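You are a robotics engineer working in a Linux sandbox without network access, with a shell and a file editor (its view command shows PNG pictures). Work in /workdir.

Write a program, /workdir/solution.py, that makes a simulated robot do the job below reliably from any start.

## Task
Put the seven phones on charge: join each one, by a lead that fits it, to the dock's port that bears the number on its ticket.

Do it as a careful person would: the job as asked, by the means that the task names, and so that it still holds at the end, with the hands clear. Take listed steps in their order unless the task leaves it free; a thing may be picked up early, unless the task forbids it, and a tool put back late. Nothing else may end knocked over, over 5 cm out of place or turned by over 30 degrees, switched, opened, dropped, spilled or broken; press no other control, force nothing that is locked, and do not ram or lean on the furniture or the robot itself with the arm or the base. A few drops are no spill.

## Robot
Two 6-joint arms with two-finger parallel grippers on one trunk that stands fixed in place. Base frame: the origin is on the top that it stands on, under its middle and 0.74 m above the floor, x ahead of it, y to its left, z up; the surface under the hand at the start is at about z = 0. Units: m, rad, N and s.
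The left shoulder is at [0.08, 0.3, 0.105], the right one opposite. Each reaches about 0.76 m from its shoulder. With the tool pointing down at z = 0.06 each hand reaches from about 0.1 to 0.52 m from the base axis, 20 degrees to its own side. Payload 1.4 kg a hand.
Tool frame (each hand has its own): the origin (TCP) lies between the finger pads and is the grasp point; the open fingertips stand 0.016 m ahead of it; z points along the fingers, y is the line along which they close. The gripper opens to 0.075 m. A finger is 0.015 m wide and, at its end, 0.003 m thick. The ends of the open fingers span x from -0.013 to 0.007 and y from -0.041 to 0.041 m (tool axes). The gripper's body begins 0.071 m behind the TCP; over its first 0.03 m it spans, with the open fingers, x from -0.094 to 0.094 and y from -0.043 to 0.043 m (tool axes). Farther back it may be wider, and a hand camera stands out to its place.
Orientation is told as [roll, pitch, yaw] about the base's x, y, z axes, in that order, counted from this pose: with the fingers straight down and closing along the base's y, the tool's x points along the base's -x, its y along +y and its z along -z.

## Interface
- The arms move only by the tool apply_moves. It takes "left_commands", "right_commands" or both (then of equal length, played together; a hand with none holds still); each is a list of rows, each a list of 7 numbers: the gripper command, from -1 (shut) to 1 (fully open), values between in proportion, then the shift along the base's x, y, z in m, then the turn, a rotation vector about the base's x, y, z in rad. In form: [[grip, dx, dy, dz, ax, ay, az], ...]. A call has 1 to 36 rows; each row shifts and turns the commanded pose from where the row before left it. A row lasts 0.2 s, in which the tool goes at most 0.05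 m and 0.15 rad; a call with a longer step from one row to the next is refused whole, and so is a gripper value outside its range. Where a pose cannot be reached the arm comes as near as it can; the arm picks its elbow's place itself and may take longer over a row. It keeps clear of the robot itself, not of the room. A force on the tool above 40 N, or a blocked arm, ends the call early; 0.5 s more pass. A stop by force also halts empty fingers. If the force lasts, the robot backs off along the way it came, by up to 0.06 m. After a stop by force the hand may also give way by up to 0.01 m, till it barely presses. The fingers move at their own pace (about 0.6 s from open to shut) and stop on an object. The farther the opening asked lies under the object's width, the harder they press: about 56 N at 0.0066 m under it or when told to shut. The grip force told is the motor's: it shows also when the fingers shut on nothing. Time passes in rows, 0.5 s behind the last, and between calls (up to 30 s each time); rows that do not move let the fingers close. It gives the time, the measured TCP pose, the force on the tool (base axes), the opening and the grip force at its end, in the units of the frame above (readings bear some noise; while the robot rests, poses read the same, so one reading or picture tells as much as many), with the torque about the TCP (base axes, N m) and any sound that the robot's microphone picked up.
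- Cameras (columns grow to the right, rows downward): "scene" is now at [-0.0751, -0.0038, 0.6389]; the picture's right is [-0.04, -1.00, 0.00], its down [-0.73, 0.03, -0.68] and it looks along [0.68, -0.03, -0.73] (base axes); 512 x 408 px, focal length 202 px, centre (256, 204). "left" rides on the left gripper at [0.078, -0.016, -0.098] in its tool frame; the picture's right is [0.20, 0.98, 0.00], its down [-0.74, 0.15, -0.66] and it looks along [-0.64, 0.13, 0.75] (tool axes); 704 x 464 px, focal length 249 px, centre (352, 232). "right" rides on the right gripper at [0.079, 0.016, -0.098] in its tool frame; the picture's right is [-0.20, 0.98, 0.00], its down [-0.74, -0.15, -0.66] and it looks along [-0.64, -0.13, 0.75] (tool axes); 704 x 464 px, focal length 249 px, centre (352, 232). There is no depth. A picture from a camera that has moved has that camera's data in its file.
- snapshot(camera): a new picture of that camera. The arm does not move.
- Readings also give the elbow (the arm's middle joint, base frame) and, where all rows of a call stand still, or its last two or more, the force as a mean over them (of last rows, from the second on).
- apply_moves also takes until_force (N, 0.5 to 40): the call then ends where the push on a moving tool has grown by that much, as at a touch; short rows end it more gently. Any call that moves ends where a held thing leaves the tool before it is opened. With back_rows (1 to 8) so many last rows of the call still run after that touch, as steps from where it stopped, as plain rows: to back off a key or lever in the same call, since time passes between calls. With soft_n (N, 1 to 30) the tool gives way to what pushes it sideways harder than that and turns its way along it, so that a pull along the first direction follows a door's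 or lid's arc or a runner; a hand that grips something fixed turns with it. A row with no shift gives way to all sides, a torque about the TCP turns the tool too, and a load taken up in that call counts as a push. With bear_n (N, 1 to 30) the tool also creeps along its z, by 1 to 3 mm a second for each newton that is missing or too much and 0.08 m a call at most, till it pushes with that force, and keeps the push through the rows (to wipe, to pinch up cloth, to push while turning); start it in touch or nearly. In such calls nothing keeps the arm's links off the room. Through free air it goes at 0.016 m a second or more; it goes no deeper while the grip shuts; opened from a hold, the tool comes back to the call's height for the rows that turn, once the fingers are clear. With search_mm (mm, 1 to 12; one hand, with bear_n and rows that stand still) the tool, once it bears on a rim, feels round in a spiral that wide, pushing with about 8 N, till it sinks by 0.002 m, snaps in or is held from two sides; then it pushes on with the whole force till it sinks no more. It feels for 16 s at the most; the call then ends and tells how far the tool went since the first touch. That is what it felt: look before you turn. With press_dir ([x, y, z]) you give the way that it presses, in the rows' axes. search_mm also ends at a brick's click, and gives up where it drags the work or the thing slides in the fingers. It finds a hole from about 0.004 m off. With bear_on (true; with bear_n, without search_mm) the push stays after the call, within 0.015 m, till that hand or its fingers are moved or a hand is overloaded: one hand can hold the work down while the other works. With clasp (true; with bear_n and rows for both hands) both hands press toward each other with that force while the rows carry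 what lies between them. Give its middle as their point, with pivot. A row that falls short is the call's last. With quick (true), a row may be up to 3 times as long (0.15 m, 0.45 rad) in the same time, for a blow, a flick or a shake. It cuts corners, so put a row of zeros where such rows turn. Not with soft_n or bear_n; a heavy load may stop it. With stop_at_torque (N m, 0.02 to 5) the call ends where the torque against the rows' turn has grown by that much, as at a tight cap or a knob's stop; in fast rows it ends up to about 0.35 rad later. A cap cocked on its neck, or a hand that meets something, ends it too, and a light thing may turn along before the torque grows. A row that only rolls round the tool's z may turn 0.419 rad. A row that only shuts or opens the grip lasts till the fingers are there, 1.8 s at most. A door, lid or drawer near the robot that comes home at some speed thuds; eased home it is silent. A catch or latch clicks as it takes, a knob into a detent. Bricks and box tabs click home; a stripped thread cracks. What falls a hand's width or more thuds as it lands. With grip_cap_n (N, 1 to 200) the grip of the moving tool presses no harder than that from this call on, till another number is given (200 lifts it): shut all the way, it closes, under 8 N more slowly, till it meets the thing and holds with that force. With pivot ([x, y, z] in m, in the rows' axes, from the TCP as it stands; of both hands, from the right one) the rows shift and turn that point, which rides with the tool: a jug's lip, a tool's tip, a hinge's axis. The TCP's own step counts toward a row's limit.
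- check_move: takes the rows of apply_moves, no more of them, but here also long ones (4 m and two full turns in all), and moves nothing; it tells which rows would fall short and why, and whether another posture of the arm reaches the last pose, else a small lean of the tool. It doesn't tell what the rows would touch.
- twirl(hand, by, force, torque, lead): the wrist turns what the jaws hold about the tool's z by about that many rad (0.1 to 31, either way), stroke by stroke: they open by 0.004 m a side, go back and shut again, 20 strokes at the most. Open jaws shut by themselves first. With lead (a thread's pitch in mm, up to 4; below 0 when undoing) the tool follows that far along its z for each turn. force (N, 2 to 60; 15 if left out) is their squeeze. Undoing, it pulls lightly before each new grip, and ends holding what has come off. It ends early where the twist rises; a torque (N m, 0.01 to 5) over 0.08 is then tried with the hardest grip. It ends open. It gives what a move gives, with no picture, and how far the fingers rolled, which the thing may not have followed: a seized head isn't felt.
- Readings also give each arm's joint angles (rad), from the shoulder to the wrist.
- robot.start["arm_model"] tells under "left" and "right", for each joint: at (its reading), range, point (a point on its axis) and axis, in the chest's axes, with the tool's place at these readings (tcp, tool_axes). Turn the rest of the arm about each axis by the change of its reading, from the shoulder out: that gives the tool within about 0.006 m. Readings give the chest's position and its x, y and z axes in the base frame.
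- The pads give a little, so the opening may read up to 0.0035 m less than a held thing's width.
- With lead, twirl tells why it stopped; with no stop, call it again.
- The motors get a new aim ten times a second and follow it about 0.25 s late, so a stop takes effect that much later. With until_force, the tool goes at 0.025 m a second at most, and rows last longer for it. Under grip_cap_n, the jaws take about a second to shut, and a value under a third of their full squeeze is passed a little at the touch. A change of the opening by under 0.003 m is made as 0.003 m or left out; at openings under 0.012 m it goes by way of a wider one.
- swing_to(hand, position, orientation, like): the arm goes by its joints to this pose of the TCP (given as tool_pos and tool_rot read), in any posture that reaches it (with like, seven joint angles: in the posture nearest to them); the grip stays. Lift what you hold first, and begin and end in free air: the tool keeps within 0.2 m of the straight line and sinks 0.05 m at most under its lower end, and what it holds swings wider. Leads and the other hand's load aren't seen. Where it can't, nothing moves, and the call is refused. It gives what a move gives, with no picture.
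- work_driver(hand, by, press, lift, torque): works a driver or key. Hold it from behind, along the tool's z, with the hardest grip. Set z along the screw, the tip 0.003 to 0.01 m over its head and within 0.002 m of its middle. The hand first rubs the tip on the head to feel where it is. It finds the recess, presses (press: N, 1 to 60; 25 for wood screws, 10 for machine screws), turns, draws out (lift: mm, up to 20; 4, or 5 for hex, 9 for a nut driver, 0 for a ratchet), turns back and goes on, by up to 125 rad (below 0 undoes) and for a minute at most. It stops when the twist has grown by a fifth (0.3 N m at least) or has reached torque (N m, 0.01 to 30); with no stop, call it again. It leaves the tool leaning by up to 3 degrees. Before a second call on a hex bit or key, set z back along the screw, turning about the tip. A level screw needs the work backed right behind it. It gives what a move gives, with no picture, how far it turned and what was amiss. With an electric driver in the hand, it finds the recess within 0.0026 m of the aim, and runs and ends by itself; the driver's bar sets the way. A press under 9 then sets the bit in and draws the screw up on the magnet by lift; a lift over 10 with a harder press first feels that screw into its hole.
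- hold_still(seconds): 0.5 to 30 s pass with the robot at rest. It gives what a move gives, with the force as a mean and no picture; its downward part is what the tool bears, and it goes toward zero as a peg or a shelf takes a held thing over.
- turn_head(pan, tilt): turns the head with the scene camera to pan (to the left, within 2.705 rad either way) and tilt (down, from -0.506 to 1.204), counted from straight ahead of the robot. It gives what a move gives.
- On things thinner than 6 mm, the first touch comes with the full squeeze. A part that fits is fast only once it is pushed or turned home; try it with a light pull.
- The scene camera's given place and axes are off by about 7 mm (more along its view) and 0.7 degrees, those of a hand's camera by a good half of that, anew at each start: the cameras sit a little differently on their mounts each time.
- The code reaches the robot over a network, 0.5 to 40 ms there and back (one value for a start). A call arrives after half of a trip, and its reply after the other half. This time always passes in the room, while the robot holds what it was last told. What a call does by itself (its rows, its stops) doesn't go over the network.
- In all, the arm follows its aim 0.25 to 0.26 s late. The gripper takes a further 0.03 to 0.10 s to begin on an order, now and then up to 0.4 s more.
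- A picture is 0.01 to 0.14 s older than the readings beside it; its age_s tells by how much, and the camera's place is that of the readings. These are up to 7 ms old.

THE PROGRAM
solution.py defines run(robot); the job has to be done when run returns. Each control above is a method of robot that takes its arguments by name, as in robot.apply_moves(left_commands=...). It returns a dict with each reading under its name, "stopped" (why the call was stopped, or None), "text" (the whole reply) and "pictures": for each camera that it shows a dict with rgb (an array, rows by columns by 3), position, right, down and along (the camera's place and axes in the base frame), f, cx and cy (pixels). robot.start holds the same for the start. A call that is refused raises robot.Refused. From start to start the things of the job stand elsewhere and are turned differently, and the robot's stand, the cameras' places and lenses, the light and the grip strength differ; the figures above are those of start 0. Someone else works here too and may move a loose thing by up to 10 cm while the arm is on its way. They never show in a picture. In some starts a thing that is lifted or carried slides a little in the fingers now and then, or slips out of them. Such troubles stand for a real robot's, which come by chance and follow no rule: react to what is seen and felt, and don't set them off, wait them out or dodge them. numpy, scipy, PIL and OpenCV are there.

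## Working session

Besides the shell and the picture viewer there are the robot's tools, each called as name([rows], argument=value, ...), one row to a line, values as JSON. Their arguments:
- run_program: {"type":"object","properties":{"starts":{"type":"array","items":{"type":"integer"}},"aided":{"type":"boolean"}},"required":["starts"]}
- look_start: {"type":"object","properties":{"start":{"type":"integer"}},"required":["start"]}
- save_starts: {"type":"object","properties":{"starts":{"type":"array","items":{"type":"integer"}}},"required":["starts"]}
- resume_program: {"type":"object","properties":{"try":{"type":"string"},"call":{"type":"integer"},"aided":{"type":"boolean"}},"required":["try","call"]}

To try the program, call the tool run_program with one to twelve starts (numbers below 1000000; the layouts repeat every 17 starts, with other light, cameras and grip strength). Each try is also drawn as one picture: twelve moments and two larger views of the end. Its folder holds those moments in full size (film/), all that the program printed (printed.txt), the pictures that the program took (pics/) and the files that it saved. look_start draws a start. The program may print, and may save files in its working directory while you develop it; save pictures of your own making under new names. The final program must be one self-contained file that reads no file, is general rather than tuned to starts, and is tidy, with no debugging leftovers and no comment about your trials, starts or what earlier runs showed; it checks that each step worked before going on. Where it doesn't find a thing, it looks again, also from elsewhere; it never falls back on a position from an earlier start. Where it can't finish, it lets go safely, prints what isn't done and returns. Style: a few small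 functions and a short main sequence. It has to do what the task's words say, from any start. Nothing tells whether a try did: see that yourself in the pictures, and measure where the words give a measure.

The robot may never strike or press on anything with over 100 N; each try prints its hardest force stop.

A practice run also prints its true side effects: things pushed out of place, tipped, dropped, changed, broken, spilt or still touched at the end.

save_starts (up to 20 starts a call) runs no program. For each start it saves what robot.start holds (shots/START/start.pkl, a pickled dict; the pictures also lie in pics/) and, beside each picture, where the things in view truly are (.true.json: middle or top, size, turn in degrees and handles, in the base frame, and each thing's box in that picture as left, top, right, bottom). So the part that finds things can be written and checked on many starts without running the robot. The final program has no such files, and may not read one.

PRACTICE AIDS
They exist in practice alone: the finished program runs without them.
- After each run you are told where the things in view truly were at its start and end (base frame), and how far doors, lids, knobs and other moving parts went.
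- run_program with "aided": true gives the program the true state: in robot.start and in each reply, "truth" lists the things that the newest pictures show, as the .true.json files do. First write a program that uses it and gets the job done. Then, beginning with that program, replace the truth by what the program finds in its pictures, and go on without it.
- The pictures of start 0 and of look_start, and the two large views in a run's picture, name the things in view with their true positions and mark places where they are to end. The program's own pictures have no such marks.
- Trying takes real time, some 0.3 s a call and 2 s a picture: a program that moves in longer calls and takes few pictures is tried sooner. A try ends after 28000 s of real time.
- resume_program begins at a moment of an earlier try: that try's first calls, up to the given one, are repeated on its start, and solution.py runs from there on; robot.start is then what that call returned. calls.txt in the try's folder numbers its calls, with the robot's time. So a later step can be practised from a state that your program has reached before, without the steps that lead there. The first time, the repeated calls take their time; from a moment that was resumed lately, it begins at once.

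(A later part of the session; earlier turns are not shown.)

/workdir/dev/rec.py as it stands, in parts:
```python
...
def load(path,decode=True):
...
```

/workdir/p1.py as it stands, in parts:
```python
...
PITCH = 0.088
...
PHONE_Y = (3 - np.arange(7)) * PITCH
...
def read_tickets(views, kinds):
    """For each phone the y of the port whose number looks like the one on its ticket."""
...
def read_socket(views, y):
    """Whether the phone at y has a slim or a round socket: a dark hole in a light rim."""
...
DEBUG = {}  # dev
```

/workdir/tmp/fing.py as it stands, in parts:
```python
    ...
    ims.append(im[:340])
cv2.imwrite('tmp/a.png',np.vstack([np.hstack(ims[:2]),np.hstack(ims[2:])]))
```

```bash
cd /workdir && ls && ls dev tmp runs && cat p1.py
```

```text
dev
p1.py
pics
runs
shots
solution.py
start0
tmp
dev:
__pycache__
exp.py
kin.py
rec.py
vis.py

runs:
002_start1
003_start0
004_start0
004_start12
004_start13
004_start9
005_start0
007_start0
007_start13
007_start9
008_start0
008_start12
008_start13
008_start9
009_start0
010_start0
010_start12
010_start13
010_start9

tmp:
a.png
cal1.pkl
cal1.py
cal2.py
cal3.py
cal4.py
cal5.pkl
cal5.py
cal6.pkl
cal6.py
cal7.py
col.py
exp2.py
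fing.py
fr.py
fr2.py
hand0.png
hand1.png
hand2.png
m.py
mont.py
mont2.py
ortho.py
p.sh
pl.py
pnp.py
reach.py
scene0.png
scene1.png
scene2.png
side.py
t1.pkl
t1.py
tips.py
tips2.py
z.py
"""Put seven phones on charge: join each, by a lead that fits, to the port named on its ticket.

Places are in the dock's frame: x into the dock from its face, y to the left, z up from the table.
The dock is the landmark by which every hand picture tells where the hand truly is.
A plug's frame lies in the middle of its body's front, with x along the pin.
"""
import itertools
from collections import namedtuple

import cv2
import numpy as np
from numpy.linalg import inv, norm, solve
from scipy.optimize import linear_sum_assignment
from scipy.spatial.transform import Rotation

MM = 0.001
PITCH = 0.088
PORT_Y = (3.5 - np.arange(8)) * PITCH
PHONE_Y = (3 - np.arange(7)) * PITCH
OVERHANG = 0.013

Kind = namedtuple("Kind", "length width height pin socket_z ticket_z")
KINDS = {
    "wide": Kind(0.026, 0.016, 0.008, 0.009, 0.0217, None),
    "slim": Kind(0.022, 0.012, 0.007, 0.006, 0.0644, 0.0686),
    "round": Kind(0.022, 0.009, 0.009, 0.010, 0.0664, 0.0726),
}
# Log ratios of red and blue to green, and log brightness, both counted from the table's.
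TINTS = {"table": (0, 0), "plain": (-0.18, 0.33), "red": (0.75, 0.25), "blue": (-0.62, 0.85),
         "yellow": (0, -0.7), "green": (-0.75, 0)}
SHADES = {"white": 0.4, "grey": 0.0, "black": -0.95}

DOWN = np.diag([-1.0, 1.0, -1.0, 1.0])
# A finger's corners in the tool's frame, with y counted from its pad.
FINGER = MM * np.array([(x, y, z) for z, xs, thick in ((16, (-8, 4), 2.5), (-34, (-54, 7), 20), (-64, (-63, 7), 20))
                        for x in xs for y in (0, thick)])
SEEN_TIP = MM * np.array([3, 1.6, 14.5])


# ---------------------------------------------------------------- geometry

def pose(position=(0, 0, 0), turn=(0, 0, 0)):
    T = np.eye(4)
    T[:3, :3] = Rotation.from_rotvec(turn).as_matrix()
    T[:3, 3] = position
    return T


def shift(x=0.0, y=0.0, z=0.0):
    return pose((x, y, z))


def turn_of(T):
    return Rotation.from_matrix(T[:3, :3]).as_rotvec()


def heading(T):
    return np.arctan2(T[1, 0], T[0, 0])


def place(T, points):
    return np.asarray(points) @ T[:3, :3].T + T[:3, 3]


def gap(goal, T):
    """The shift and turn that take T to the goal."""
    return np.r_[goal[:3, 3] - T[:3, 3], turn_of(goal[:3, :3] @ T[:3, :3].T)]


def nudge(T, step):
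    return pose(T[:3, 3] + step[:3], step[3:]) @ shift(*-T[:3, 3]) @ T


def grid(*axes):
    return np.stack(np.meshgrid(*axes, indexing="ij"), -1).squeeze()


def fingers(opening):
    return [(FINGER + (0, opening / 2, 0)) * (1, side, 1) for side in (1, -1)]


def corners(x0, x1, width, height):
    return grid((x0, x1), (-width / 2, width / 2), (-height / 2, height / 2)).reshape(-1, 3)


# ---------------------------------------------------------------- pictures

def blur(image, sigma):
    return cv2.GaussianBlur(np.float32(image), (0, 0), sigma)


def sample(image, pixels):
    flat = np.float32(pixels).reshape(-1, 2)
    rows = np.pad(flat, ((0, -len(flat) % 1024), (0, 0))).reshape(-1, 1024, 2)
    values = cv2.remap(image, rows, None, cv2.INTER_CUBIC, borderMode=cv2.BORDER_REPLICATE)
    return values.reshape(-1, *image.shape[2:])[:len(flat)].reshape(pixels.shape[:-1] + image.shape[2:])


def hull_mask(shape, pixels):
    outline = cv2.convexHull(np.int32(np.rint(pixels * 16)))
    return cv2.fillConvexPoly(np.zeros(shape, np.uint8), outline, 1, shift=4)


class View:
    """A picture; those of the hand cameras, which hang upside down, are turned upright."""

    def __init__(self, picture, way=-1):
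        self.rgb = np.ascontiguousarray(picture["rgb"][::way, ::way], np.float32)
        self.grey = self.rgb.mean(2)
        self.hidden = np.zeros(self.grey.shape, np.uint8)
        self.focal, self.centre = picture["f"], np.array([picture["cx"], picture["cy"]]) - 0.5
        axes = np.column_stack([way * picture["right"], way * picture["down"], picture["along"]])
        self.camera = pose(picture["position"], turn_of(axes))

    def project(self, points):
        return points[..., :2] / np.maximum(points[..., 2:], 0.01) * self.focal + self.centre

    def pixels(self, points):
        return self.project(place(inv(self.camera), points))

    def shows(self, pixels):
        inside = ((pixels > 3) & (pixels < np.array(self.grey.shape[::-1]) - 4)).all(-1)
        return inside & (sample(self.hidden, pixels) == 0)

    def normals(self, edges):
        """Where edge points lie in the picture, and the way across each to its bright side."""
        at = self.pixels(edges[:, :3])
        along, bright = (self.pixels(edges[:, :3] + 1e-4 * edges[:, i:i + 3]) - at for i in (3, 6))
        across = along[:, ::-1] * (-1, 1) / (norm(along, axis=1, keepdims=True) + 1e-12)
        return at, across * np.sign((across * bright).sum(1, keepdims=True))


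# ---------------------------------------------------------------- the dock

def edge_line(start, end, count, bright):
    """Rows of a point, the way along the edge and the way to its bright side."""
    points = np.linspace(start, end, count + 2)[1:-1]
    return np.hstack([points, np.tile(np.r_[(end - start) / norm(end - start), bright / norm(bright)], (count, 1))])


def edge_frame(middle, half_a, half_b, count, bright_inside):
    middle, a, b = np.array([middle, half_a, half_b])
    return np.vstack([edge_line(middle + out - along, middle + out + along, count, -out if bright_inside else out)
                      for out, along in ((a, b), (-a, b), (b, a), (-b, a))])


def socket_pose(kind, y):
    return shift(0 if kind == "wide" else -OVERHANG, y, KINDS[kind].socket_z)


def socket_edges(kind, y):
    middle = socket_pose(kind, y)[:3, 3]
    if kind == "round":
        out = np.array([(0, np.cos(a), np.sin(a)) for a in np.arange(14) * np.pi / 7])
        return np.hstack([middle + 0.00285 * out, np.cross(out, (1, 0, 0)), out])
    half_y, half_z = (0.0068, 0.0029) if kind == "wide" else (0.0045, 0.0015)
    return edge_frame(middle, (0, half_y, 0), (0, 0, half_z), 4, False)


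class Dock:
    """The edges of the dock's number plates, ports, phone sockets and tickets."""

    def __init__(self):
        self.kinds = ["slim"] * len(PHONE_Y)
        self.filled = set()

    def edges(self):
        parts = [edge_frame((0, y + 0.0078, 0.0234), (0, 0.0243, 0), (0, 0, 0.0199), 9, True) for y in PORT_Y]
        parts += [edge_frame((0.0275, y, KINDS[kind].ticket_z), (0.0185, 0, 0), (0, 0.0185, 0), 7, True)
                  for kind, y in zip(self.kinds, PHONE_Y)]
        sockets = [("wide", y) for y in PORT_Y] + list(zip(self.kinds, PHONE_Y))
        return np.vstack(parts + [socket_edges(kind, y) for kind, y in sockets if y not in self.filled])


def best_camera(view, edges, trials):
    """Of the trial camera poses, the one that lays the edges best on the picture's."""
    slope = np.dstack(np.gradient(blur(np.log(view.grey + 15), 2.0))[::-1])
    slope = slope * (view.hidden == 0)[..., None] / (norm(slope, axis=2, keepdims=True) + 0.02)
    across = view.normals(edges)[1]
    scores = []
    for part in np.array_split(inv(trials), len(trials) // 500 + 1):
        at = view.project(edges[:, :3] @ part[:, :3, :3].transpose(0, 2, 1) + part[:, None, :3, 3])
        scores.append(((sample(slope, at) * across).sum(2) * view.shows(at)).sum(1))
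    return trials[np.concatenate(scores).argmax()]


def find_edges(image, at, across, reach):
    """How far across each point the nearest rise in brightness lies, and how far to trust it."""
    steps = np.arange(-reach - 1, reach + 1.01, 0.5)
    profile = sample(image, at[:, None] + steps[:, None] * across[:, None])
    rise = profile[:, 2:] - profile[:, :-2]
    peak = 1 + (rise[:, 1:-1] * np.exp(-0.3 * (steps[2:-2] / reach) ** 2)).argmax(1)
    row = np.arange(len(peak))
    before, top, after = (rise[row, peak + i] for i in (-1, 0, 1))
    between = np.clip((before - after) / np.minimum(2 * (before - 2 * top + after), -1e-6), -1, 1)
    return steps[peak + 1] + 0.5 * between, np.clip(top / (profile[row, peak + 1] + 15) / 0.05 - 0.3, 0, 1)


def fit_camera(view, edges, doubt):
    """Refine the view's camera pose on the edges; gives its covariance and the count of edges that agree."""
    image, guess = blur(view.grey, 0.7), view.camera
    prior = np.diag(np.repeat(doubt, 3) ** -2.0)
    for reach in (8, 6, 4, 3, 2, 1.5, 1.5):
        seen = edges[view.shows(view.pixels(edges[:, :3]))]
        if len(seen) < 20:
            return inv(prior), 0
        at, across = view.normals(seen)
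        offset, trust = find_edges(image, at, across, reach)
        moved = [view.project(place(inv(nudge(view.camera, step)), seen[:, :3])) for step in 1e-5 * np.eye(6)]
        slope = ((moved - at) * across).sum(2).T / 1e-5
        step = np.zeros(6)
        for _ in range(6):
            weight = trust / (1 + ((offset - slope @ step) / (0.3 * reach)) ** 2) ** 2 / (0.5 * reach) ** 2
            information = slope.T * weight @ slope + prior
            step = solve(information, slope.T @ (weight * offset) - prior @ gap(view.camera, guess))
        view.camera = nudge(view.camera, step)
    return inv(information), np.sum((abs(offset - slope @ step) < 0.7) & (trust > 0.3))


def find_dock(view, edges):
    """The dock's rough pose in the base frame, from the scene camera."""
    camera = view.camera
    spots = grid(np.arange(0.36, 0.56, 0.006), np.arange(-0.24, 0.24, 0.008), np.arange(-0.15, 0.16, 0.025))
    view.camera = shift(-0.46) @ camera
    trials = inv([pose((x, y, 0), (0, 0, yaw)) for x, y, yaw in spots.reshape(-1, 3)]) @ camera
    return camera @ inv(best_camera(view, edges[::3], trials))


def first_fix(view, edges):
    """Place a camera whose guess may be many degrees off. The ports repeat, so the guess settles which is which."""
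    guess = view.camera
    angles = np.arange(-0.156, 0.16, 0.012)
    turns = grid(angles, angles, angles[1::2]).reshape(-1, 3)
    view.camera = best_camera(view, edges[::2], guess @ np.array([pose(turn=turn) for turn in turns]))
    for _ in range(3):
        fit_camera(view, edges, (0.03, 0.1))
        view.camera = shift(y=PITCH * np.round((guess - view.camera)[1, 3] / PITCH)) @ view.camera


def patches(views, points):
    """The grey values at the points in each view that shows them all, the nearest view first."""
    views = sorted(views, key=lambda view: norm(view.camera[:3, 3] - points[0, 0]))
    return [sample(view.grey, view.pixels(points)) for view in views if view.shows(view.pixels(points)).all()]


def likeness(a, b):
    return np.corrcoef(a.ravel(), b.ravel())[0, 1]


def glyph(patch):
    """The digit in a patch, cut out and brought to a standard size."""
    dark, light = np.percentile(patch, (3, 80))
    ink = np.clip((light - patch) / (light - dark), 0, 1)
    boxes = cv2.connectedComponentsWithStats(np.uint8(ink > 0.45))[2][1:]
    left, top, width, height, _ = boxes[boxes[:, 4].argmax()]
    return blur(cv2.resize(ink[top:top + height, left:left + width], (24, 32)), 1.0)


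def read_tickets(views, kinds):
    """For each phone the y of the port whose number looks like the one on its ticket."""
    tickets = [grid(np.arange(0.041, 0.011, -0.0004), y + np.arange(0.014, -0.014, -0.0004), KINDS[kind].ticket_z)
               for kind, y in zip(kinds, PHONE_Y)]
    plates = [grid(0, y + np.arange(0.0305, 0.008, -0.0004), np.arange(0.040, 0.006, -0.0004)).swapaxes(0, 1)
              for y in PORT_Y]
    seen = [patches(views, points)[:3] for points in tickets + plates]
    if not all(seen):
        return None
    digits = [np.mean([glyph(patch) for patch in some], 0) for some in seen]
    scores = np.array([[likeness(a, b) for b in digits[len(tickets):]] for a in digits[:len(tickets)]])
    phones, ports = linear_sum_assignment(-scores)
    DEBUG.update(scores=scores, digits=digits, seen=seen)  # dev
    return PORT_Y[ports] if scores[phones, ports].min() > 0.6 else None


def read_socket(views, y):
    """Whether the phone at y has a slim or a round socket: a dark hole in a light rim."""
    dy, dz = grid(np.arange(-7, 7.1, 0.25), np.arange(-3.5, 3.6, 0.25)).transpose(2, 0, 1)
    outside = {"slim": np.maximum(abs(dy) - 4.5, abs(dz) - 1.5), "round": np.hypot(dy, dz) - 2.85}
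    scores = {}
    for kind, beyond in outside.items():
        hole, rim = beyond < -0.3, (beyond > 0.1) & (beyond < 1.2)
        template = np.float32(rim / rim.sum() - hole / hole.sum())
        around = place(socket_pose(kind, y), MM * grid(0, np.arange(-8.5, 8.6, 0.25), np.arange(-5, 5.1, 0.25)))
        scores[kind] = sum(cv2.matchTemplate(np.log(patch + 30), template, cv2.TM_CCORR).max()
                           for patch in patches(views, around)[:3])
    DEBUG.setdefault("sock", []).append(scores)  # dev
    return max(scores, key=scores.get) if all(scores.values()) else None


# ---------------------------------------------------------------- plugs

Sighting = namedtuple("Sighting", "colour kind pose score crowd")


class TableMap:
    """A view redrawn as from above, a pixel to the millimetre, with each pixel's share in each tint."""

    def __init__(self, view):
        self.eye = view.camera[:3, 3]
        self.origin = np.array([-0.36, self.eye[1] - 0.32, 0.004])
        points = self.origin + MM * grid(np.arange(430), np.arange(640), 0)
        at = view.pixels(points)
        self.known = view.shows(at) & (points[..., 0] < 0) & (norm(points - self.eye, axis=2) < 4.5 * self.eye[2])
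        logs = np.log(np.maximum(sample(view.rgb, at), 0) + 8)
        tint, self.shade = blur(logs[..., ::2] - logs[..., 1:2], 0.6), logs.mean(2)
        tint -= np.median(tint[self.known], axis=0)
        near = {name: np.exp(-norm(tint - np.float32(middle), axis=2) / 0.06) for name, middle in TINTS.items()}
        self.share = {name: value / sum(near.values()) * self.known for name, value in near.items()}

    def outline(self, points, corner, size):
        """Where a convex body covers the map, in the square window at that corner."""
        rays = points - self.eye
        flat = self.eye + rays * (self.origin[2] - self.eye[2]) / rays[:, 2:]
        return hull_mask((size, size), ((flat - self.origin)[:, :2] / MM - corner)[:, ::-1]) > 0

    def stencil(self, kind, plug, corner, size):
        """The plug's body, and weights that add up to 1 on a plug with its cable and nothing else of its tint."""
        length, width, height, pin = KINDS[kind][:4]
        body, tail, nose, around = (self.outline(place(plug, corners(*box)), corner, size) for box in (
            (-length + MM, -MM, width - 1.6 * MM, height - MM), (-length - 0.016, -length, 0.003, 0.002),
            (0, pin, width - 0.003, 0.005), (-length - 0.005, 0.004, width + 0.007, height)))
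        collar = cv2.dilate(np.uint8(tail), np.ones((3, 3))) > 0
        parts = ((body, 0.45), (tail & ~body, 0.15), (around & ~(body | collar | nose), -0.4))
        return body, np.float32(sum(weight * part / max(part.sum(), 1) for part, weight in parts))

    def match(self, tint, kind, spot):
        """The best pose for a plug of this tint and kind whose body lies about at that pixel."""
        evidence = window((2 * self.share[tint] - 1) * self.known, spot, 56)

        def attempt(yaw):
            plug = pose(self.origin + MM * np.r_[spot, 0], (0, 0, yaw)) @ shift(KINDS[kind].length / 2)
            scores = cv2.matchTemplate(evidence, self.stencil(kind, plug, spot - 44, 89)[1], cv2.TM_CCORR)
            best = np.exp((scores - scores.max()) / 0.01)
            offset = (np.indices(scores.shape) * best).sum((1, 2)) / best.sum() - 12
            return scores.max(), yaw, shift(*offset * MM) @ plug

        rough = max(map(attempt, np.arange(24) * np.pi / 12))[1]
        score, _, plug = max(map(attempt, rough + np.arange(-3, 4) * 0.045))
        return score, plug

    def colour_of(self, tint, kind, plug):
        if tint != "plain":
            return tint
        length, width, height = KINDS[kind][:3]
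        spot = np.int32((place(plug, (-length / 2, 0, 0)) - self.origin)[:2] / MM)
        top = place(plug @ shift(z=height / 2), corners(-length + 0.003, -0.003, width - 0.005, 0))
        beside = place(plug, corners(-length, 0, width + 0.016, 0))
        shade = window(self.shade, spot, 44)
        table = window(self.share["table"], spot, 44) * self.outline(beside, spot - 44, 89) + 1e-9
        own = np.median(shade[self.outline(top, spot - 44, 89)]) - np.average(shade, weights=table)
        DEBUG["own"] = own  # dev
        return min(SHADES, key=lambda name: abs(SHADES[name] - own))

    def sightings(self):
        """For each thick spot of a lead's tint, how it would do as each kind of plug."""
        for tint in list(TINTS)[1:]:
            depth = blur(cv2.distanceTransform(np.uint8(blur(self.share[tint], 1) > 0.5), cv2.DIST_L2, 5), 1.5)
            peaks = (depth == cv2.dilate(depth, np.ones((15, 15)))) & (depth > 3) & (depth < 16)
            for spot in np.argwhere(peaks):
                fits = {kind: self.match(tint, kind, spot) for kind in KINDS}
                kind = max(fits, key=lambda name: fits[name][0])
                score, plug = fits[kind]
                if score > 0.4:
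                    DEBUG["fits"] = fits  # dev
                    yield Sighting(self.colour_of(tint, kind, plug), kind, plug, score, 0)


def window(image, spot, radius):
    return cv2.getRectSubPix(np.float32(image), (2 * radius + 1,) * 2, (float(spot[1]), float(spot[0])))


DEBUG = {}  # dev
```

```bash
cd /workdir && cat dev/kin.py dev/rec.py dev/exp.py && cat solution.py && cat tmp/p.sh tmp/t1.py
```

```text
import numpy as np
from scipy.spatial.transform import Rotation as Rot
DOWN=np.diag([-1.,1,-1])
J=[0,1,3,4,5,6]
def pose(p,R):
    T=np.eye(4); T[:3,:3]=R; T[:3,3]=p; return T
def rpy(p,e): return pose(p,Rot.from_euler('xyz',e).as_matrix()@DOWN)
def rv(R): return Rot.from_matrix(R[:3,:3]).as_rotvec()
def ex(v): return Rot.from_rotvec(v).as_matrix()
class Kin:
    def __init__(s,start,h):
        m=start['arm_model'][h]; c=np.array(start['chest position'])
        s.at=np.array(m['at'])[J]; s.rng=np.array(m['range'])[J]; s.pt=np.array(m['point'])[J]+c; s.ax=np.array(m['axis'])[J]
        s.ax/=np.linalg.norm(s.ax,axis=1)[:,None]
        s.T0=pose(np.array(m['tcp'])+c,Rot.from_matrix(np.array(m['tool_axes']).T).as_matrix())
    def fk(s,q):
        T=np.eye(4); P=[];A=[]
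        for i in range(6):
            P.append(T[:3,:3]@s.pt[i]+T[:3,3]); A.append(T[:3,:3]@s.ax[i])
            R=ex(s.ax[i]*(q[i]-s.at[i])); T=T@pose(s.pt[i]-R@s.pt[i],R)
        T=T@s.T0; A=np.array(A)
        return T,np.vstack([np.cross(A,T[:3,3]-np.array(P)).T,A.T])
    def ik(s,T,q=None):
        q=s.at.copy() if q is None else np.array(q,float)
        for i in range(60):
            U,Jm=s.fk(q); e=np.r_[T[:3,3]-U[:3,3],rv(T[:3,:3]@U[:3,:3].T)]
            if np.abs(e).max()<1e-6: break
            d=np.linalg.solve(Jm.T@Jm+1e-5*np.eye(6),Jm.T@e); q+=d*min(1,0.3/np.abs(d).max())
        return q,(min((q-s.rng[:,0]).min(),(s.rng[:,1]-q).min()) if np.abs(e).max()<1e-4 else -9)
import pickle, time, numpy as np
class Rec:
    """Wraps the robot and logs every call, without pixels."""
    def __init__(s,robot):
        s._r=robot; s.start=robot.start; s.Refused=robot.Refused; s._f=open('log.pkl','wb'); s.n=0
        s._dump('start',{},robot.start)
    def _dump(s,name,k,r):
        rr={a:b for a,b in r.items() if a!='pictures'}
        rr['pictures']={c:{a:b for a,b in p.items() if a!='rgb'} for c,p in r.get('pictures',{}).items()}
        import cv2
        for c,p in r.get('pictures',{}).items():
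            rr['pictures'][c]['png']=cv2.imencode('.png',p['rgb'][...,::-1],[cv2.IMWRITE_PNG_COMPRESSION,1])[1]
        rr['wall']=time.time()
        pickle.dump((name,k,rr),s._f); s._f.flush()
    def __getattr__(s,name):
        def f(*a,**k):
            r=getattr(s._r,name)(*a,**k); s.n+=1; s._dump(name,k,r); s.last=r; return r
        return f
def load(path,decode=True):
    import cv2
    L=[]
    with open(path,'rb') as f:
        while True:
            try: L.append(pickle.load(f))
            except Exception: break
    if decode:
        for n,k,r in L:
            for c,p in r.get('pictures',{}).items():
                if 'png' in p: p['rgb']=np.ascontiguousarray(cv2.imdecode(p.pop('png'),1)[...,::-1])
    return L
from vis import *; from rec import Rec
import pickle
from scipy.optimize import least_squares
np.set_printoptions(suppress=True,linewidth=220,precision=1)
EDGES=pickle.load(open('/workdir/tmp/cal6.pkl','rb'))[1]; EDGES[:,2]+=0.002; EDGES[:,:3]*=88/90; EDGES[:,2]+=0.0002; EDGES=EDGES[:-80]
TIP=np.array([0.003,0.0016,0.0145])
def mount(grey,v,X,w):
    A=[];b=[]
    for s in (1,-1):
        P=np.array([TIP[0],s*(w/2+TIP[1]),TIP[2]]); uv=v.proj(apply(inv(X),P))
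        g=np.stack(np.meshgrid(np.arange(-30,30,.25),np.arange(-45,25,.25)),-1)+uv; p=sample(grey,g)
        lo,hi=np.percentile(p,[5,60]); n,lab=cv2.connectedComponents((p<(lo+hi)/2).astype('u1')); k=np.bincount(lab[0][lab[0]>0]).argmax()
        pts=g[lab==k]; e=pts[pts[:,1]>pts[:,1].max()-2].mean(0)
        d=X[:3,:3]@np.r_[(e-v.c)/v.f,1]; d/=np.linalg.norm(d); M=np.eye(3)-np.outer(d,d); A.append(M); b.append(M@P)
    return pose(np.linalg.lstsq(np.vstack(A),np.concatenate(b))[0],X[:3,:3])
class Arm:
    def __init__(s,robot,h,D):
        s.robot=robot; s.h=h; s.K=Kin(robot.start,h); s.cmd=s.K.T0.copy(); s.q=s.K.at.copy(); s.g=1; s.fr=np.zeros(6); s.ff=np.zeros(6); s.take(robot.start)
        s.X0=inv(s.K.T0)@View(robot.start['pictures'][h]).read; s.X=s.X0; s.D=D; s.p=np.zeros(12); s.obs=[]
    def take(s,r):
        s.r=r; s.read=rpy(r[s.h+'_tool_pos'],r[s.h+'_tool_rot']); q=s.K.ik(s.read,s.q)[0]; s.fr=np.clip(s.fr+(q-s.q)/.0015,-1,1); s.q=q; s.F=np.array(r[s.h+'_wrist_force'])
    def bent(s,q,p): return q+p[:6]+p[6:]*(q-s.K.at)
    def true(s,q,p=None): return inv(s.D)@s.K.fk(s.bent(q,s.p if p is None else p))[0]
    def to_read(s,T):
        qt=s.K.ik(s.D@T,s.q)[0]; q=qt
        for i in range(3): q=q+qt-s.bent(q,s.p)
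        return s.K.fk(q)[0]
    def send(s,Ts,step=0.03,n0=1,wait=0,**k):
        rows=[]
        for T in Ts:
            d=diff(T,s.cmd); n=max(n0,int(np.ceil(max(np.linalg.norm(d[:3])/step,np.linalg.norm(d[3:])/(4*step))))); rows+=[[s.g,*(d/n)]]*n; s.cmd=T
        r=s.robot.apply_moves(**{s.h+'_commands':rows+[[s.g,0,0,0,0,0,0]]*wait},**k); s.take(r)
        x=[l for l in r['text'].split('\n') if not l.startswith(('t:','left_','right_','chest','head','left joints','right joints','stops so'))]
        if r['stopped']: s.cmd=s.read; s.ff=np.zeros(6)
        if x or r['stopped']: print('  !!',s.robot.n,r['stopped'],x)
    def go(s,*Ts,**k): s.send([s.to_read(T) for T in Ts],**k)
    def snap(s): return View(s.robot.snapshot(camera=s.h)['pictures'][s.h])
    def look(s,v=None,learn=True):
        v=v or s.snap(); q=s.K.ik(v.read@inv(s.X0),s.q)[0]; C0=s.true(q)@s.X
        C,sc=coarse(v,EDGES,C0,0.036 if s.obs else 0.12); C,info=fit(v,EDGES,C,sig=(0.004,0.02) if s.obs else (0.02,0.1)); v.C=C; v.T=C@inv(s.X); v.q=q; v.info=info
        if learn:
            s.obs.append((q,v.T))
            f=lambda p: np.r_[np.ravel([diff(T,s.true(q,p))/[.001,.001,.001,.004,.004,.004] for q,T in s.obs[-8:]]),p/np.repeat([.04,.01],6)]
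            s.p=least_squares(f,s.p,max_nfev=4).x
        d=diff(v.T,C0@inv(s.X)); print('  look',s.robot.n,info['n'],info['of'],'surprise',d[:3]*1000,np.degrees(d[3:]))
        s.fix=v.T@inv(s.true(q)); return v
    def now(s): return s.fix@s.true(s.q)
    def tell(s,tag=''):
        T=s.now(); qc=s.K.ik(s.cmd,s.q)[0]
        print(s.robot.n,tag,'tip',apply(T,np.array([0,0,.016]))*1000,'rot',np.degrees(rv(T[:3,:3]@DOWN)),'F',s.F,'dq',(qc-s.q)*1000,'tau10',-10*s.K.fk(s.q)[1].T@np.r_[s.F,s.r[s.h+'_torque']],'w',s.r[s.h+'_grip_width'],s.r[s.h+'_grip_force'])
def truth(robot,name,D):
    t=[t for t in robot.last['truth'] if t['name']==name]
    if not t: return None
    t=t[0]; return inv(D)@pose(t['centre'],ex([0,0,np.radians(t['yaw']+90)])@ex([0,np.radians(90-t['tilt']),0]))
def tool_at(P,back,z,tilt=0.5):
    yaw=np.arctan2(P[1,0],P[0,0]); R=ex([0,0,yaw])@ex([0,-tilt,0])@DOWN; p=P[:3,3]-back*P[:3,0]; p[2]=z
    return pose(p-R[:,2]*0.016,R)
BODY={'wide':(0.0251,0.0151,0.0071),'slim':(0.021,0.0116,0.0058),'round':(0.0213,0.0085,0.008)}; FULL={'wide':.035,'slim':.028,'round':.032}
def box_edges(size,eye,top_only=False):
    """origin: middle of the body's front face, x forward"""
    half=np.array(size)/2; mid=np.array([-half[0],0,0]); E=[]
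    for a in range(3):
        b,c=(a+1)%3,(a+2)%3
        for sb,sc in itertools.product((1,-1),repeat=2):
            o=np.zeros(3); o[b],o[c]=sb,sc; seen=(eye-mid)*o-half*np.abs(o)>0; top=o[2]>0
            if seen.sum()==1 and (top or not top_only) or top and seen.any():
                e=np.eye(3)[a]*(half[a]-0.001); E.append(seg(mid+o*half-e,mid+o*half+e,(14,10,5)[a],o*np.where(seen,-1,1) if seen.sum()==1 else o*[1,1,-1]))
    return np.vstack(E)
def colour_edges(img,uv,n,reach):
    s=np.arange(-reach-1,reach+1.01,0.5); pr=sample(img,uv[:,None]+s[None,:,None]*n[:,None])
    g=np.linalg.norm(pr[:,2:]-pr[:,:-2],axis=2); s=s[1:-1]; gm=g[:,1:-1]; peak=(gm>=g[:,2:])&(gm>=g[:,:-2])
    k=1+np.argmax(peak*np.sqrt(gm)*np.exp(-.7*(s[1:-1]/reach)**2),1); i=np.arange(len(k)); a,b,c=g[i,k-1],g[i,k],g[i,k+1]
    return s[k]+.5*np.clip((a-c)/np.minimum(2*(a-2*b+c),-1e-6),-1,1), b*peak.any(1)/(np.linalg.norm(pr[i,k+1],axis=1)+25)
def fit_plug(v,size,M,sig,reaches=(6,4,3,2,1.5,1.5),top_only=False):
    """M: plug in the camera's frame"""
    img=cv2.GaussianBlur(v.rgb,(0,0),0.6); W=np.diag(np.array(sig)**-2.); d=np.zeros(6); place=lambda d: M@pose(d[:3],ex(d[3:]))
    for reach in reaches:
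        E=box_edges(size,inv(place(d))[:3,3],top_only); uv,n,ok=normals(v,E,place(d)); r,q=colour_edges(img,uv,n,reach); w0=ok*np.clip((q-0.02)/0.06,0,1)
        Jm=np.stack([((v.proj(apply(place(d+1e-5*e),E[:,:3]))-uv)*n).sum(1)/1e-5 for e in np.eye(6)],1); st=np.zeros(6)
        for it in range(6):
            w=w0/(1+((r-Jm@st)/(0.4*reach))**2)**2/(0.3*reach)**2; st=np.linalg.solve(Jm.T@(w[:,None]*Jm)+W,Jm.T@(w*r)-W@d)
        d=d+st
    good=(np.abs(r-Jm@st)<0.7)&(w0>0.3)
    return place(d),good.mean()
def dock_from_truth(items):
    A=[];B=[]
    for v,tr in items:
        for t in tr:
            if 'plug' in t['name'] and 'box' in t:
                l,tp,r,b=t['box']
                if l<=0 or tp<=0 or r>=704 or b>=464: continue
                d=v.C[:3,:3]@np.r_[(np.array([352,232])-[(l+r)/2,(tp+b)/2])/v.f,1]; p=v.C[:3,3]+d*(t['centre'][2]-v.C[2,3])/d[2]; A.append(p[:2]); B.append(t['centre'][:2])
    A,B=np.array(A),np.array(B); f=least_squares(lambda x:(A@ex([0,0,x[2]])[:2,:2].T+x[:2]-B).ravel(),[.46,0,0],loss='soft_l1',f_scale=.001)
    return pose((*f.x[:2],0),ex([0,0,f.x[2]])),f.fun.std()*1000,len(A)
def dock_by_colour(vs,T,D0):
    from scipy.optimize import minimize
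    pts=np.vstack([apply(pose(t['centre'],ex([0,0,np.radians(t['yaw']+90)])),np.array([[x,0,.001] for x in (-.01,-.005,0)])) for t in T.values()])
    ims=[]
    for v in vs:
        lg=np.log(v.rgb+8); c=lg[...,::2]-lg[...,1:2]; c-=np.median(c[300:].reshape(-1,2),0); ims.append((np.linalg.norm(c,axis=2)>0.22).astype('f'))
    x=np.r_[D0[:2,3],rv(D0)[2]]; mk=lambda x:pose((*x[:2],0),ex([0,0,x[2]]))
    def f(x):
        P=apply(inv(mk(x)),pts); s=0
        for v,im in zip(vs,bl):
            uv=v.proj(apply(inv(v.C),P)); s+=(sample(im,uv)*v.inside(uv)*(uv[:,1]>240)*(P[:,0]<-.01)).sum()
        return -s
    bl=[cv2.GaussianBlur(i,(0,0),4) for i in ims]
    x=min((x+[a,b,c] for a in np.arange(-.03,.031,.01) for b in np.arange(-.036,.037,.006) for c in (-.05,0,.05)),key=f)
    x=minimize(f,x,method='Nelder-Mead',options=dict(initial_simplex=np.vstack([x,x+np.diag([.004,.004,.02])]))).x
    return mk(x)

KP=np.array([80,80,80,10,10,10.]); MID={'wide':.0039,'slim':.0033,'round':.0044}
def shift(*p): return pose(p,np.eye(3))
def show(P): return np.r_[P[:3,3]*1000,np.degrees(rv(P))]
class Hand(Arm):
    def tr(s):
        P=truth(s.robot,s.name,s.D); return None if P is None else P@shift(BODY[s.kind][0]-FULL[s.kind]/2+.0003,0,0)
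    def see(s,P,sig,tag='',learn=True,**k):
        v=s.look(learn=learn); P=v.T@s.H if P is None else P
        M,g=fit_plug(v,BODY[s.kind],inv(v.C)@P,sig,**k); s.P=v.C@M; t=s.tr()
        print('    ',tag,'plug',show(s.P),round(g,2),'true',None if t is None else show(t),'inhand',show(inv(v.T@pose(0,DOWN))@s.P)); return v
    def held(s,tag='',learn=False):
        v=s.look(learn=learn); s.P=v.T@s.H; t=s.tr(); print('    ',tag,'plug',show(inv(s.G)@s.P),'true',None if t is None else show(inv(s.G)@t))
    def grasp(s,name,tilt,back):
        s.name=name; s.kind=name.split()[1]; s.g=-0.1
        s.snap(); P=s.tr(); s.go(tool_at(P,0.04,0.05,tilt),tool_at(P,back,0.025,tilt),wait=1); s.see(P,(.003,.003,.0002,.01,.01,.1),'above')
        s.go(tool_at(s.P,back,0.012,tilt),wait=1); s.see(s.P,(.003,.003,.0002,.01,.01,.1),'near'); s.tell()
        s.go(tool_at(s.P,back,-0.001,tilt)); s.tell('down'); s.g=-1; s.send([s.cmd]); s.tell('shut')
        v=s.look(learn=False); H=inv(v.T@pose(0,DOWN))@s.P; s.H=pose(0,DOWN)@pose(H[:3,3]*[1,0,1],ex(rv(H)*[0,1,0])); s.P=v.T@s.H; print('inhand',show(H))
    def step(s,P,F=(0,0,0),n0=1,tag='',**k):
        qt=s.K.ik(s.to_read(inv(s.fix)@P@inv(s.H)),s.q)[0]; d=qt-s.q; ff=s.K.fk(s.q)[1][:3].T@F/KP
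        qc=s.K.ik(s.cmd,s.q)[0]+d+BAND*(np.clip(s.fr+d/.0015,-1,1)-s.fr)+ff-s.ff; s.ff=ff
        s.send([s.K.fk(qc)[0]],n0=n0,**k); print(s.robot.n,tag,'at',show(inv(s.G)@s.now()@s.H),'F',s.F)
    def servo(s,G,n=4):
        for i in range(n):
            d=diff(G,s.P)
            if np.abs(d[1:3]).max()<.0005 and abs(d[0])<.001 and np.abs(d[3:]).max()<.02: break
            s.step(G,n0=2); s.held('servo')
    def force(s,F,dx=0,n0=2):
        Jm=s.K.fk(s.q)[1]; r=s.read[:3,:3]@s.H[:3,3]; ff=Jm.T@np.r_[F,np.cross(r,F)]/KP; qc=s.K.ik(s.cmd,s.q)[0]+ff-s.ff+np.linalg.solve(Jm,[dx,0,0,0,0,0]); s.ff=ff
        s.send([s.K.fk(qc)[0]],n0=n0,wait=1); print(s.robot.n,F,'at',show(inv(s.G)@s.now()@s.H),'F',s.F)
BAND=np.array([2.5,4,4,5,4,4])*1e-3
import sys; sys.path.insert(0,'/workdir/dev')
from exp import *
import os
def run(robot):
    robot=Rec(robot); st=int(os.getcwd().split('start')[-1])
    D=pose((0.4582,{0:-.0099,9:-.1101,13:.0901,12:-.009}[st],0),np.eye(3)); a=Hand(robot,'left',D)
    vs=[]
    for y in (0.25,0.1):
        a.send([rpy((0.28,y+D[1,3],0.12),(0,-0.2,0))],wait=1); vs.append(a.snap())
    a.X=mount(np.max([v.grey for v in vs],0),vs[0],a.X0,0.075)
    for v in vs[::-1]: a.look(v)
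    tilt,back={0:(.72,.023),9:(.78,.021),12:(.66,.0255),13:(.85,.019)}[st]
    jobs={0:[('red',2,0,0),('grey',3,1.5,0),('white',1,0,2.5)],9:[('white',1,0,0),('grey',2,0,1.5),('red',3,-2.5,0)],12:[('red',1,0,0),('white',3,0,-1.5),('blue',4,3.5,0)],13:[('white',1,0,0),('red',2,-1,1),('blue',4,0,-2.5)]}[st]
    for col,k,dy,dz in jobs:
        name=col+' wide plug'; goal=(0,(4.5-k)*.088,.0217)
        print('=====',name,dy,dz); a.grasp(name,tilt,back); tip=FULL[a.kind]-BODY[a.kind][0]-.0003; a.G=G=shift(*goal)@shift(-tip,0,0); G=shift(0,dy/1000,dz/1000)@G
        a.go(shift(-.02,0,.02)@a.P@inv(a.H),shift(-.03,0,0)@G@inv(a.H),shift(-.012,0,0)@G@inv(a.H),wait=1); a.held('front',True)
        a.servo(shift(-.003,0,0)@G)
        a.step(shift(.001,0,0)@G,n0=3); a.held('touch')
        for F,dx in ((2,.001),(5,.002),(8,.002),(11,0),(14,0),(16,0),(18,0),(20,0),(22,0),(24,0),(26,0)):
            a.force([F,0,0],dx)
            if a.r['stopped'] or 'snap' in a.r['text']: break
        a.held(F)
        for F in (F/2,0,-3,0): a.force([F,0,0])
        a.g=-.2; a.send([a.cmd]); P=a.P
        a.send([nudge(a.cmd,np.array([-.025,0,.02,0,0,0]))],wait=1); a.see(P,(.003,.003,.003,.01,.01,.01),'left')
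        a.go(rpy((-.18,.18,.1),(0,-.4,0)))
    print('\n'*3000)
grep -v -e '  look' -e "None \['stops so" $1/printed.txt | sed 's/  */ /g; s/tau10 \[[^]]*\]//; s/\[ /[/g; s/ \]/]/g' | cut -c1-${2:-150}
import sys,time; sys.path.insert(0,'dev'); sys.path.insert(0,'.')
import exp, kin; from rec import load
from p1 import *
import pickle
np.set_printoptions(precision=2)
out={}
for s in (0,9,12,13):
    L=load(f'runs/004_start{s}/log.pkl'); dock=Dock(); t=time.time()
    sc=[r['pictures']['scene'] for n,k,r in L[1:] if 'scene' in r['pictures']][0]; D=find_dock(View(sc,1),dock.edges()); print(s,exp.show(D),time.time()-t)
    V=[]
    for h in ('left','right'):
        K=kin.Kin(L[0][2],h); X0=inv(K.T0)@View(L[0][2]['pictures'][h]).camera; vs=[]
        for n,k,r in L[1:]:
            if n=='apply_moves': w=r[h+'_grip_width']
            if h in r['pictures']: vs.append((View(r['pictures'][h]),w,r))
        X=exp.mount(np.max([v[0].grey for v in vs[:3]],0),exp.View(vs[0][2]['pictures'][h]),X0,0.075)
        for v,w,r in vs[:6]:
            for f in fingers(w): v.hidden|=cv2.dilate(hull_mask(v.grey.shape,v.project(place(inv(X),f))),np.ones((5,5)))
            v.camera=g=inv(D)@v.camera; t=time.time(); first_fix(v,dock.edges()); cov,n=fit_camera(v,dock.edges(),(.01,.03)); print('  ',h,v.camera[:3,3]*1000,gap(v.camera,g)*1000,n,round(time.time()-t,1)); v.truth=r['truth']; V.append(v)
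    out[s]=V
pickle.dump(out,open('tmp/t1.pkl','wb'))
```

View /workdir/start0/pics/000_scene.png

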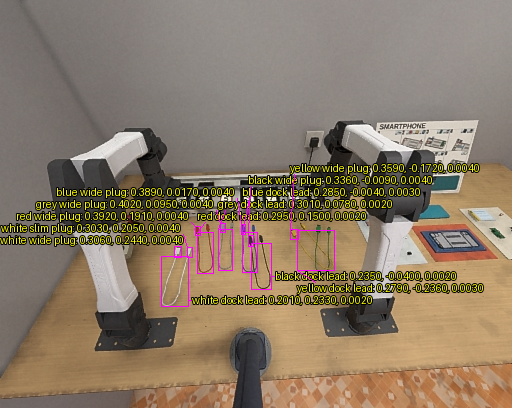

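```bash
cd /workdir && cat tmp/m.py tmp/z.py; cat > tmp/t2.py <<'E'
import sys,time; sys.path.insert(0,'dev'); sys.path.insert(0,'.')
from p1 import *
import pickle
np.set_printoptions(precision=2,suppress=True,linewidth=200)
A=pickle.load(open('tmp/t1.pkl','rb'))
rows=[]
for s,V in A.items():
    V=V[:3]+V[6:9]
    DEBUG.clear(); kinds=[read_socket(V,y) for y in PHONE_Y]; print(s,kinds,[np.round(list(d.values()),2) for d in DEBUG['sock']])
    r=read_tickets(V,[k or 'slim' for k in kinds]); print(None if r is None else 4.5-r/PITCH); print(np.sort(DEBUG['scores'],1)[:,-2:].T)
    rows.append(np.hstack(DEBUG['digits']))
cv2.imwrite('tmp/a.png',np.vstack([cv2.resize(np.vstack(rows)*255,(1408,400))[...,None].repeat(3,2),np.hstack([A[0][1].rgb,A[0][7].rgb])[...,::-1]]))
E
python tmp/t2.py
```

```text
import sys, cv2, numpy as np
# m.py out cols scale files...
out,c,s=sys.argv[1],int(sys.argv[2]),float(sys.argv[3])
ims=[]
for f in sys.argv[4:]:
    im=cv2.imread(f)
    if im.shape[:2]==(464,704): im=im[::-1,::-1].copy()
    im=cv2.resize(im,None,fx=s,fy=s,interpolation=cv2.INTER_CUBIC if s>=1 else cv2.INTER_AREA)
    cv2.putText(im,f.split('/')[-1],(5,20),0,0.6,(0,255,255),1); ims.append(im)
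H=max(i.shape[0] for i in ims); W=max(i.shape[1] for i in ims)
ims=[np.pad(i,((0,H-i.shape[0]),(0,W-i.shape[1]),(0,0))) for i in ims]
while len(ims)%c: ims.append(np.zeros_like(ims[0]))
cv2.imwrite(out,np.vstack([np.hstack(ims[i:i+c]) for i in range(0,len(ims),c)]))
import sys, cv2, numpy as np
# z.py out scale cols (file x0 y0 x1 y1)...   coords in the turned (upright) picture
out,s,c=sys.argv[1],int(sys.argv[2]),int(sys.argv[3]); a=sys.argv[4:]; ims=[]
for k in range(0,len(a),5):
    im=cv2.imread(a[k]); x0,y0,x1,y1=map(int,a[k+1:k+5])
    if im.shape[:2]==(464,704): im=im[::-1,::-1].copy()
    im=cv2.resize(im[y0:y1,x0:x1],None,fx=s,fy=s,interpolation=cv2.INTER_CUBIC)
    for x in range((x0+19)//20*20,x1,20):
        X=int((x-x0+.5)*s); cv2.line(im,(X,0),(X,8),(0,255,255),1); cv2.putText(im,str(x),(X-12,20),0,0.4,(0,255,255),1)
    for y in range((y0+19)//20*20,y1,20):
        Y=int((y-y0+.5)*s); cv2.line(im,(0,Y),(8,Y),(0,255,255),1); cv2.putText(im,str(y),(10,Y+4),0,0.4,(0,255,255),1)
    ims.append(im)
H=max(i.shape[0] for i in ims); W=max(i.shape[1] for i in ims)
ims=[np.pad(i,((0,H-i.shape[0]),(0,W-i.shape[1]),(0,0))) for i in ims]
while len(ims)%c: ims.append(np.zeros_like(ims[0]))
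cv2.imwrite(out,np.vstack([np.hstack(ims[i:i+c]) for i in range(0,len(ims),c)]))
0 ['slim', 'slim', 'round', 'slim', 'slim', 'round', 'slim'] [array([0.81, 0.44], dtype=float32), array([0.55, 0.38], dtype=float32), array([0.56, 1.24], dtype=float32), array([0.88, 0.38], dtype=float32), array([1.35, 0.73], dtype=float32), array([0.32, 0.48], dtype=float32), array([1.18, 0.69], dtype=float32)]
None
[[0.54 0.37 0.67 0.64 0.59 0.15 0.63]
 [0.94 0.93 0.86 0.89 0.96 0.37 0.91]]
9 ['slim', 'slim', 'round', 'slim', 'slim', 'round', 'slim'] [array([0.38, 0.16], dtype=float32), array([1.68, 1.09], dtype=float32), array([0.68, 1.38], dtype=float32), array([1.2 , 0.47], dtype=float32), array([0.34, 0.21], dtype=float32), array([0.94, 1.56], dtype=float32), array([0.28, 0.16], dtype=float32)]
[2. 1. 5. 3. 7. 6. 8.]
[[0.56 0.43 0.73 0.65 0.59 0.64 0.65]
 [0.93 0.89 0.92 0.9  0.94 0.93 0.65]]
12 ['slim', 'slim', 'round', 'slim', 'slim', 'round', 'slim'] [array([1.23, 0.6 ], dtype=float32), array([0.91, 0.51], dtype=float32), array([0.58, 1.31], dtype=float32), array([1.8 , 0.54], dtype=float32), array([2.44, 1.24], dtype=float32), array([0.33, 0.51], dtype=float32), array([2.59, 1.22], dtype=float32)]
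[2. 1. 5. 3. 7. 6. 8.]
[[0.6  0.42 0.69 0.75 0.58 0.62 0.68]
 [0.94 0.93 0.83 0.9  0.96 0.88 0.95]]
13 ['slim', 'slim', 'round', 'slim', 'slim', 'round', 'slim'] [array([0.41, 0.25], dtype=float32), array([1.51, 1.01], dtype=float32), array([0.16, 0.32], dtype=float32), array([0.82, 0.4 ], dtype=float32), array([0.65, 0.43], dtype=float32), array([0.97, 1.48], dtype=float32), array([0.37, 0.24], dtype=float32)]
None
[[0.56 0.38 0.66 0.66 0.53 0.36 0.55]
 [0.93 0.9  0.89 0.88 0.78 0.39 0.81]][ WARN:0@0.818] global loadsave.cpp:1063 imwrite_ Unsupported depth image for selected encoder is fallbacked to CV_8U.
```

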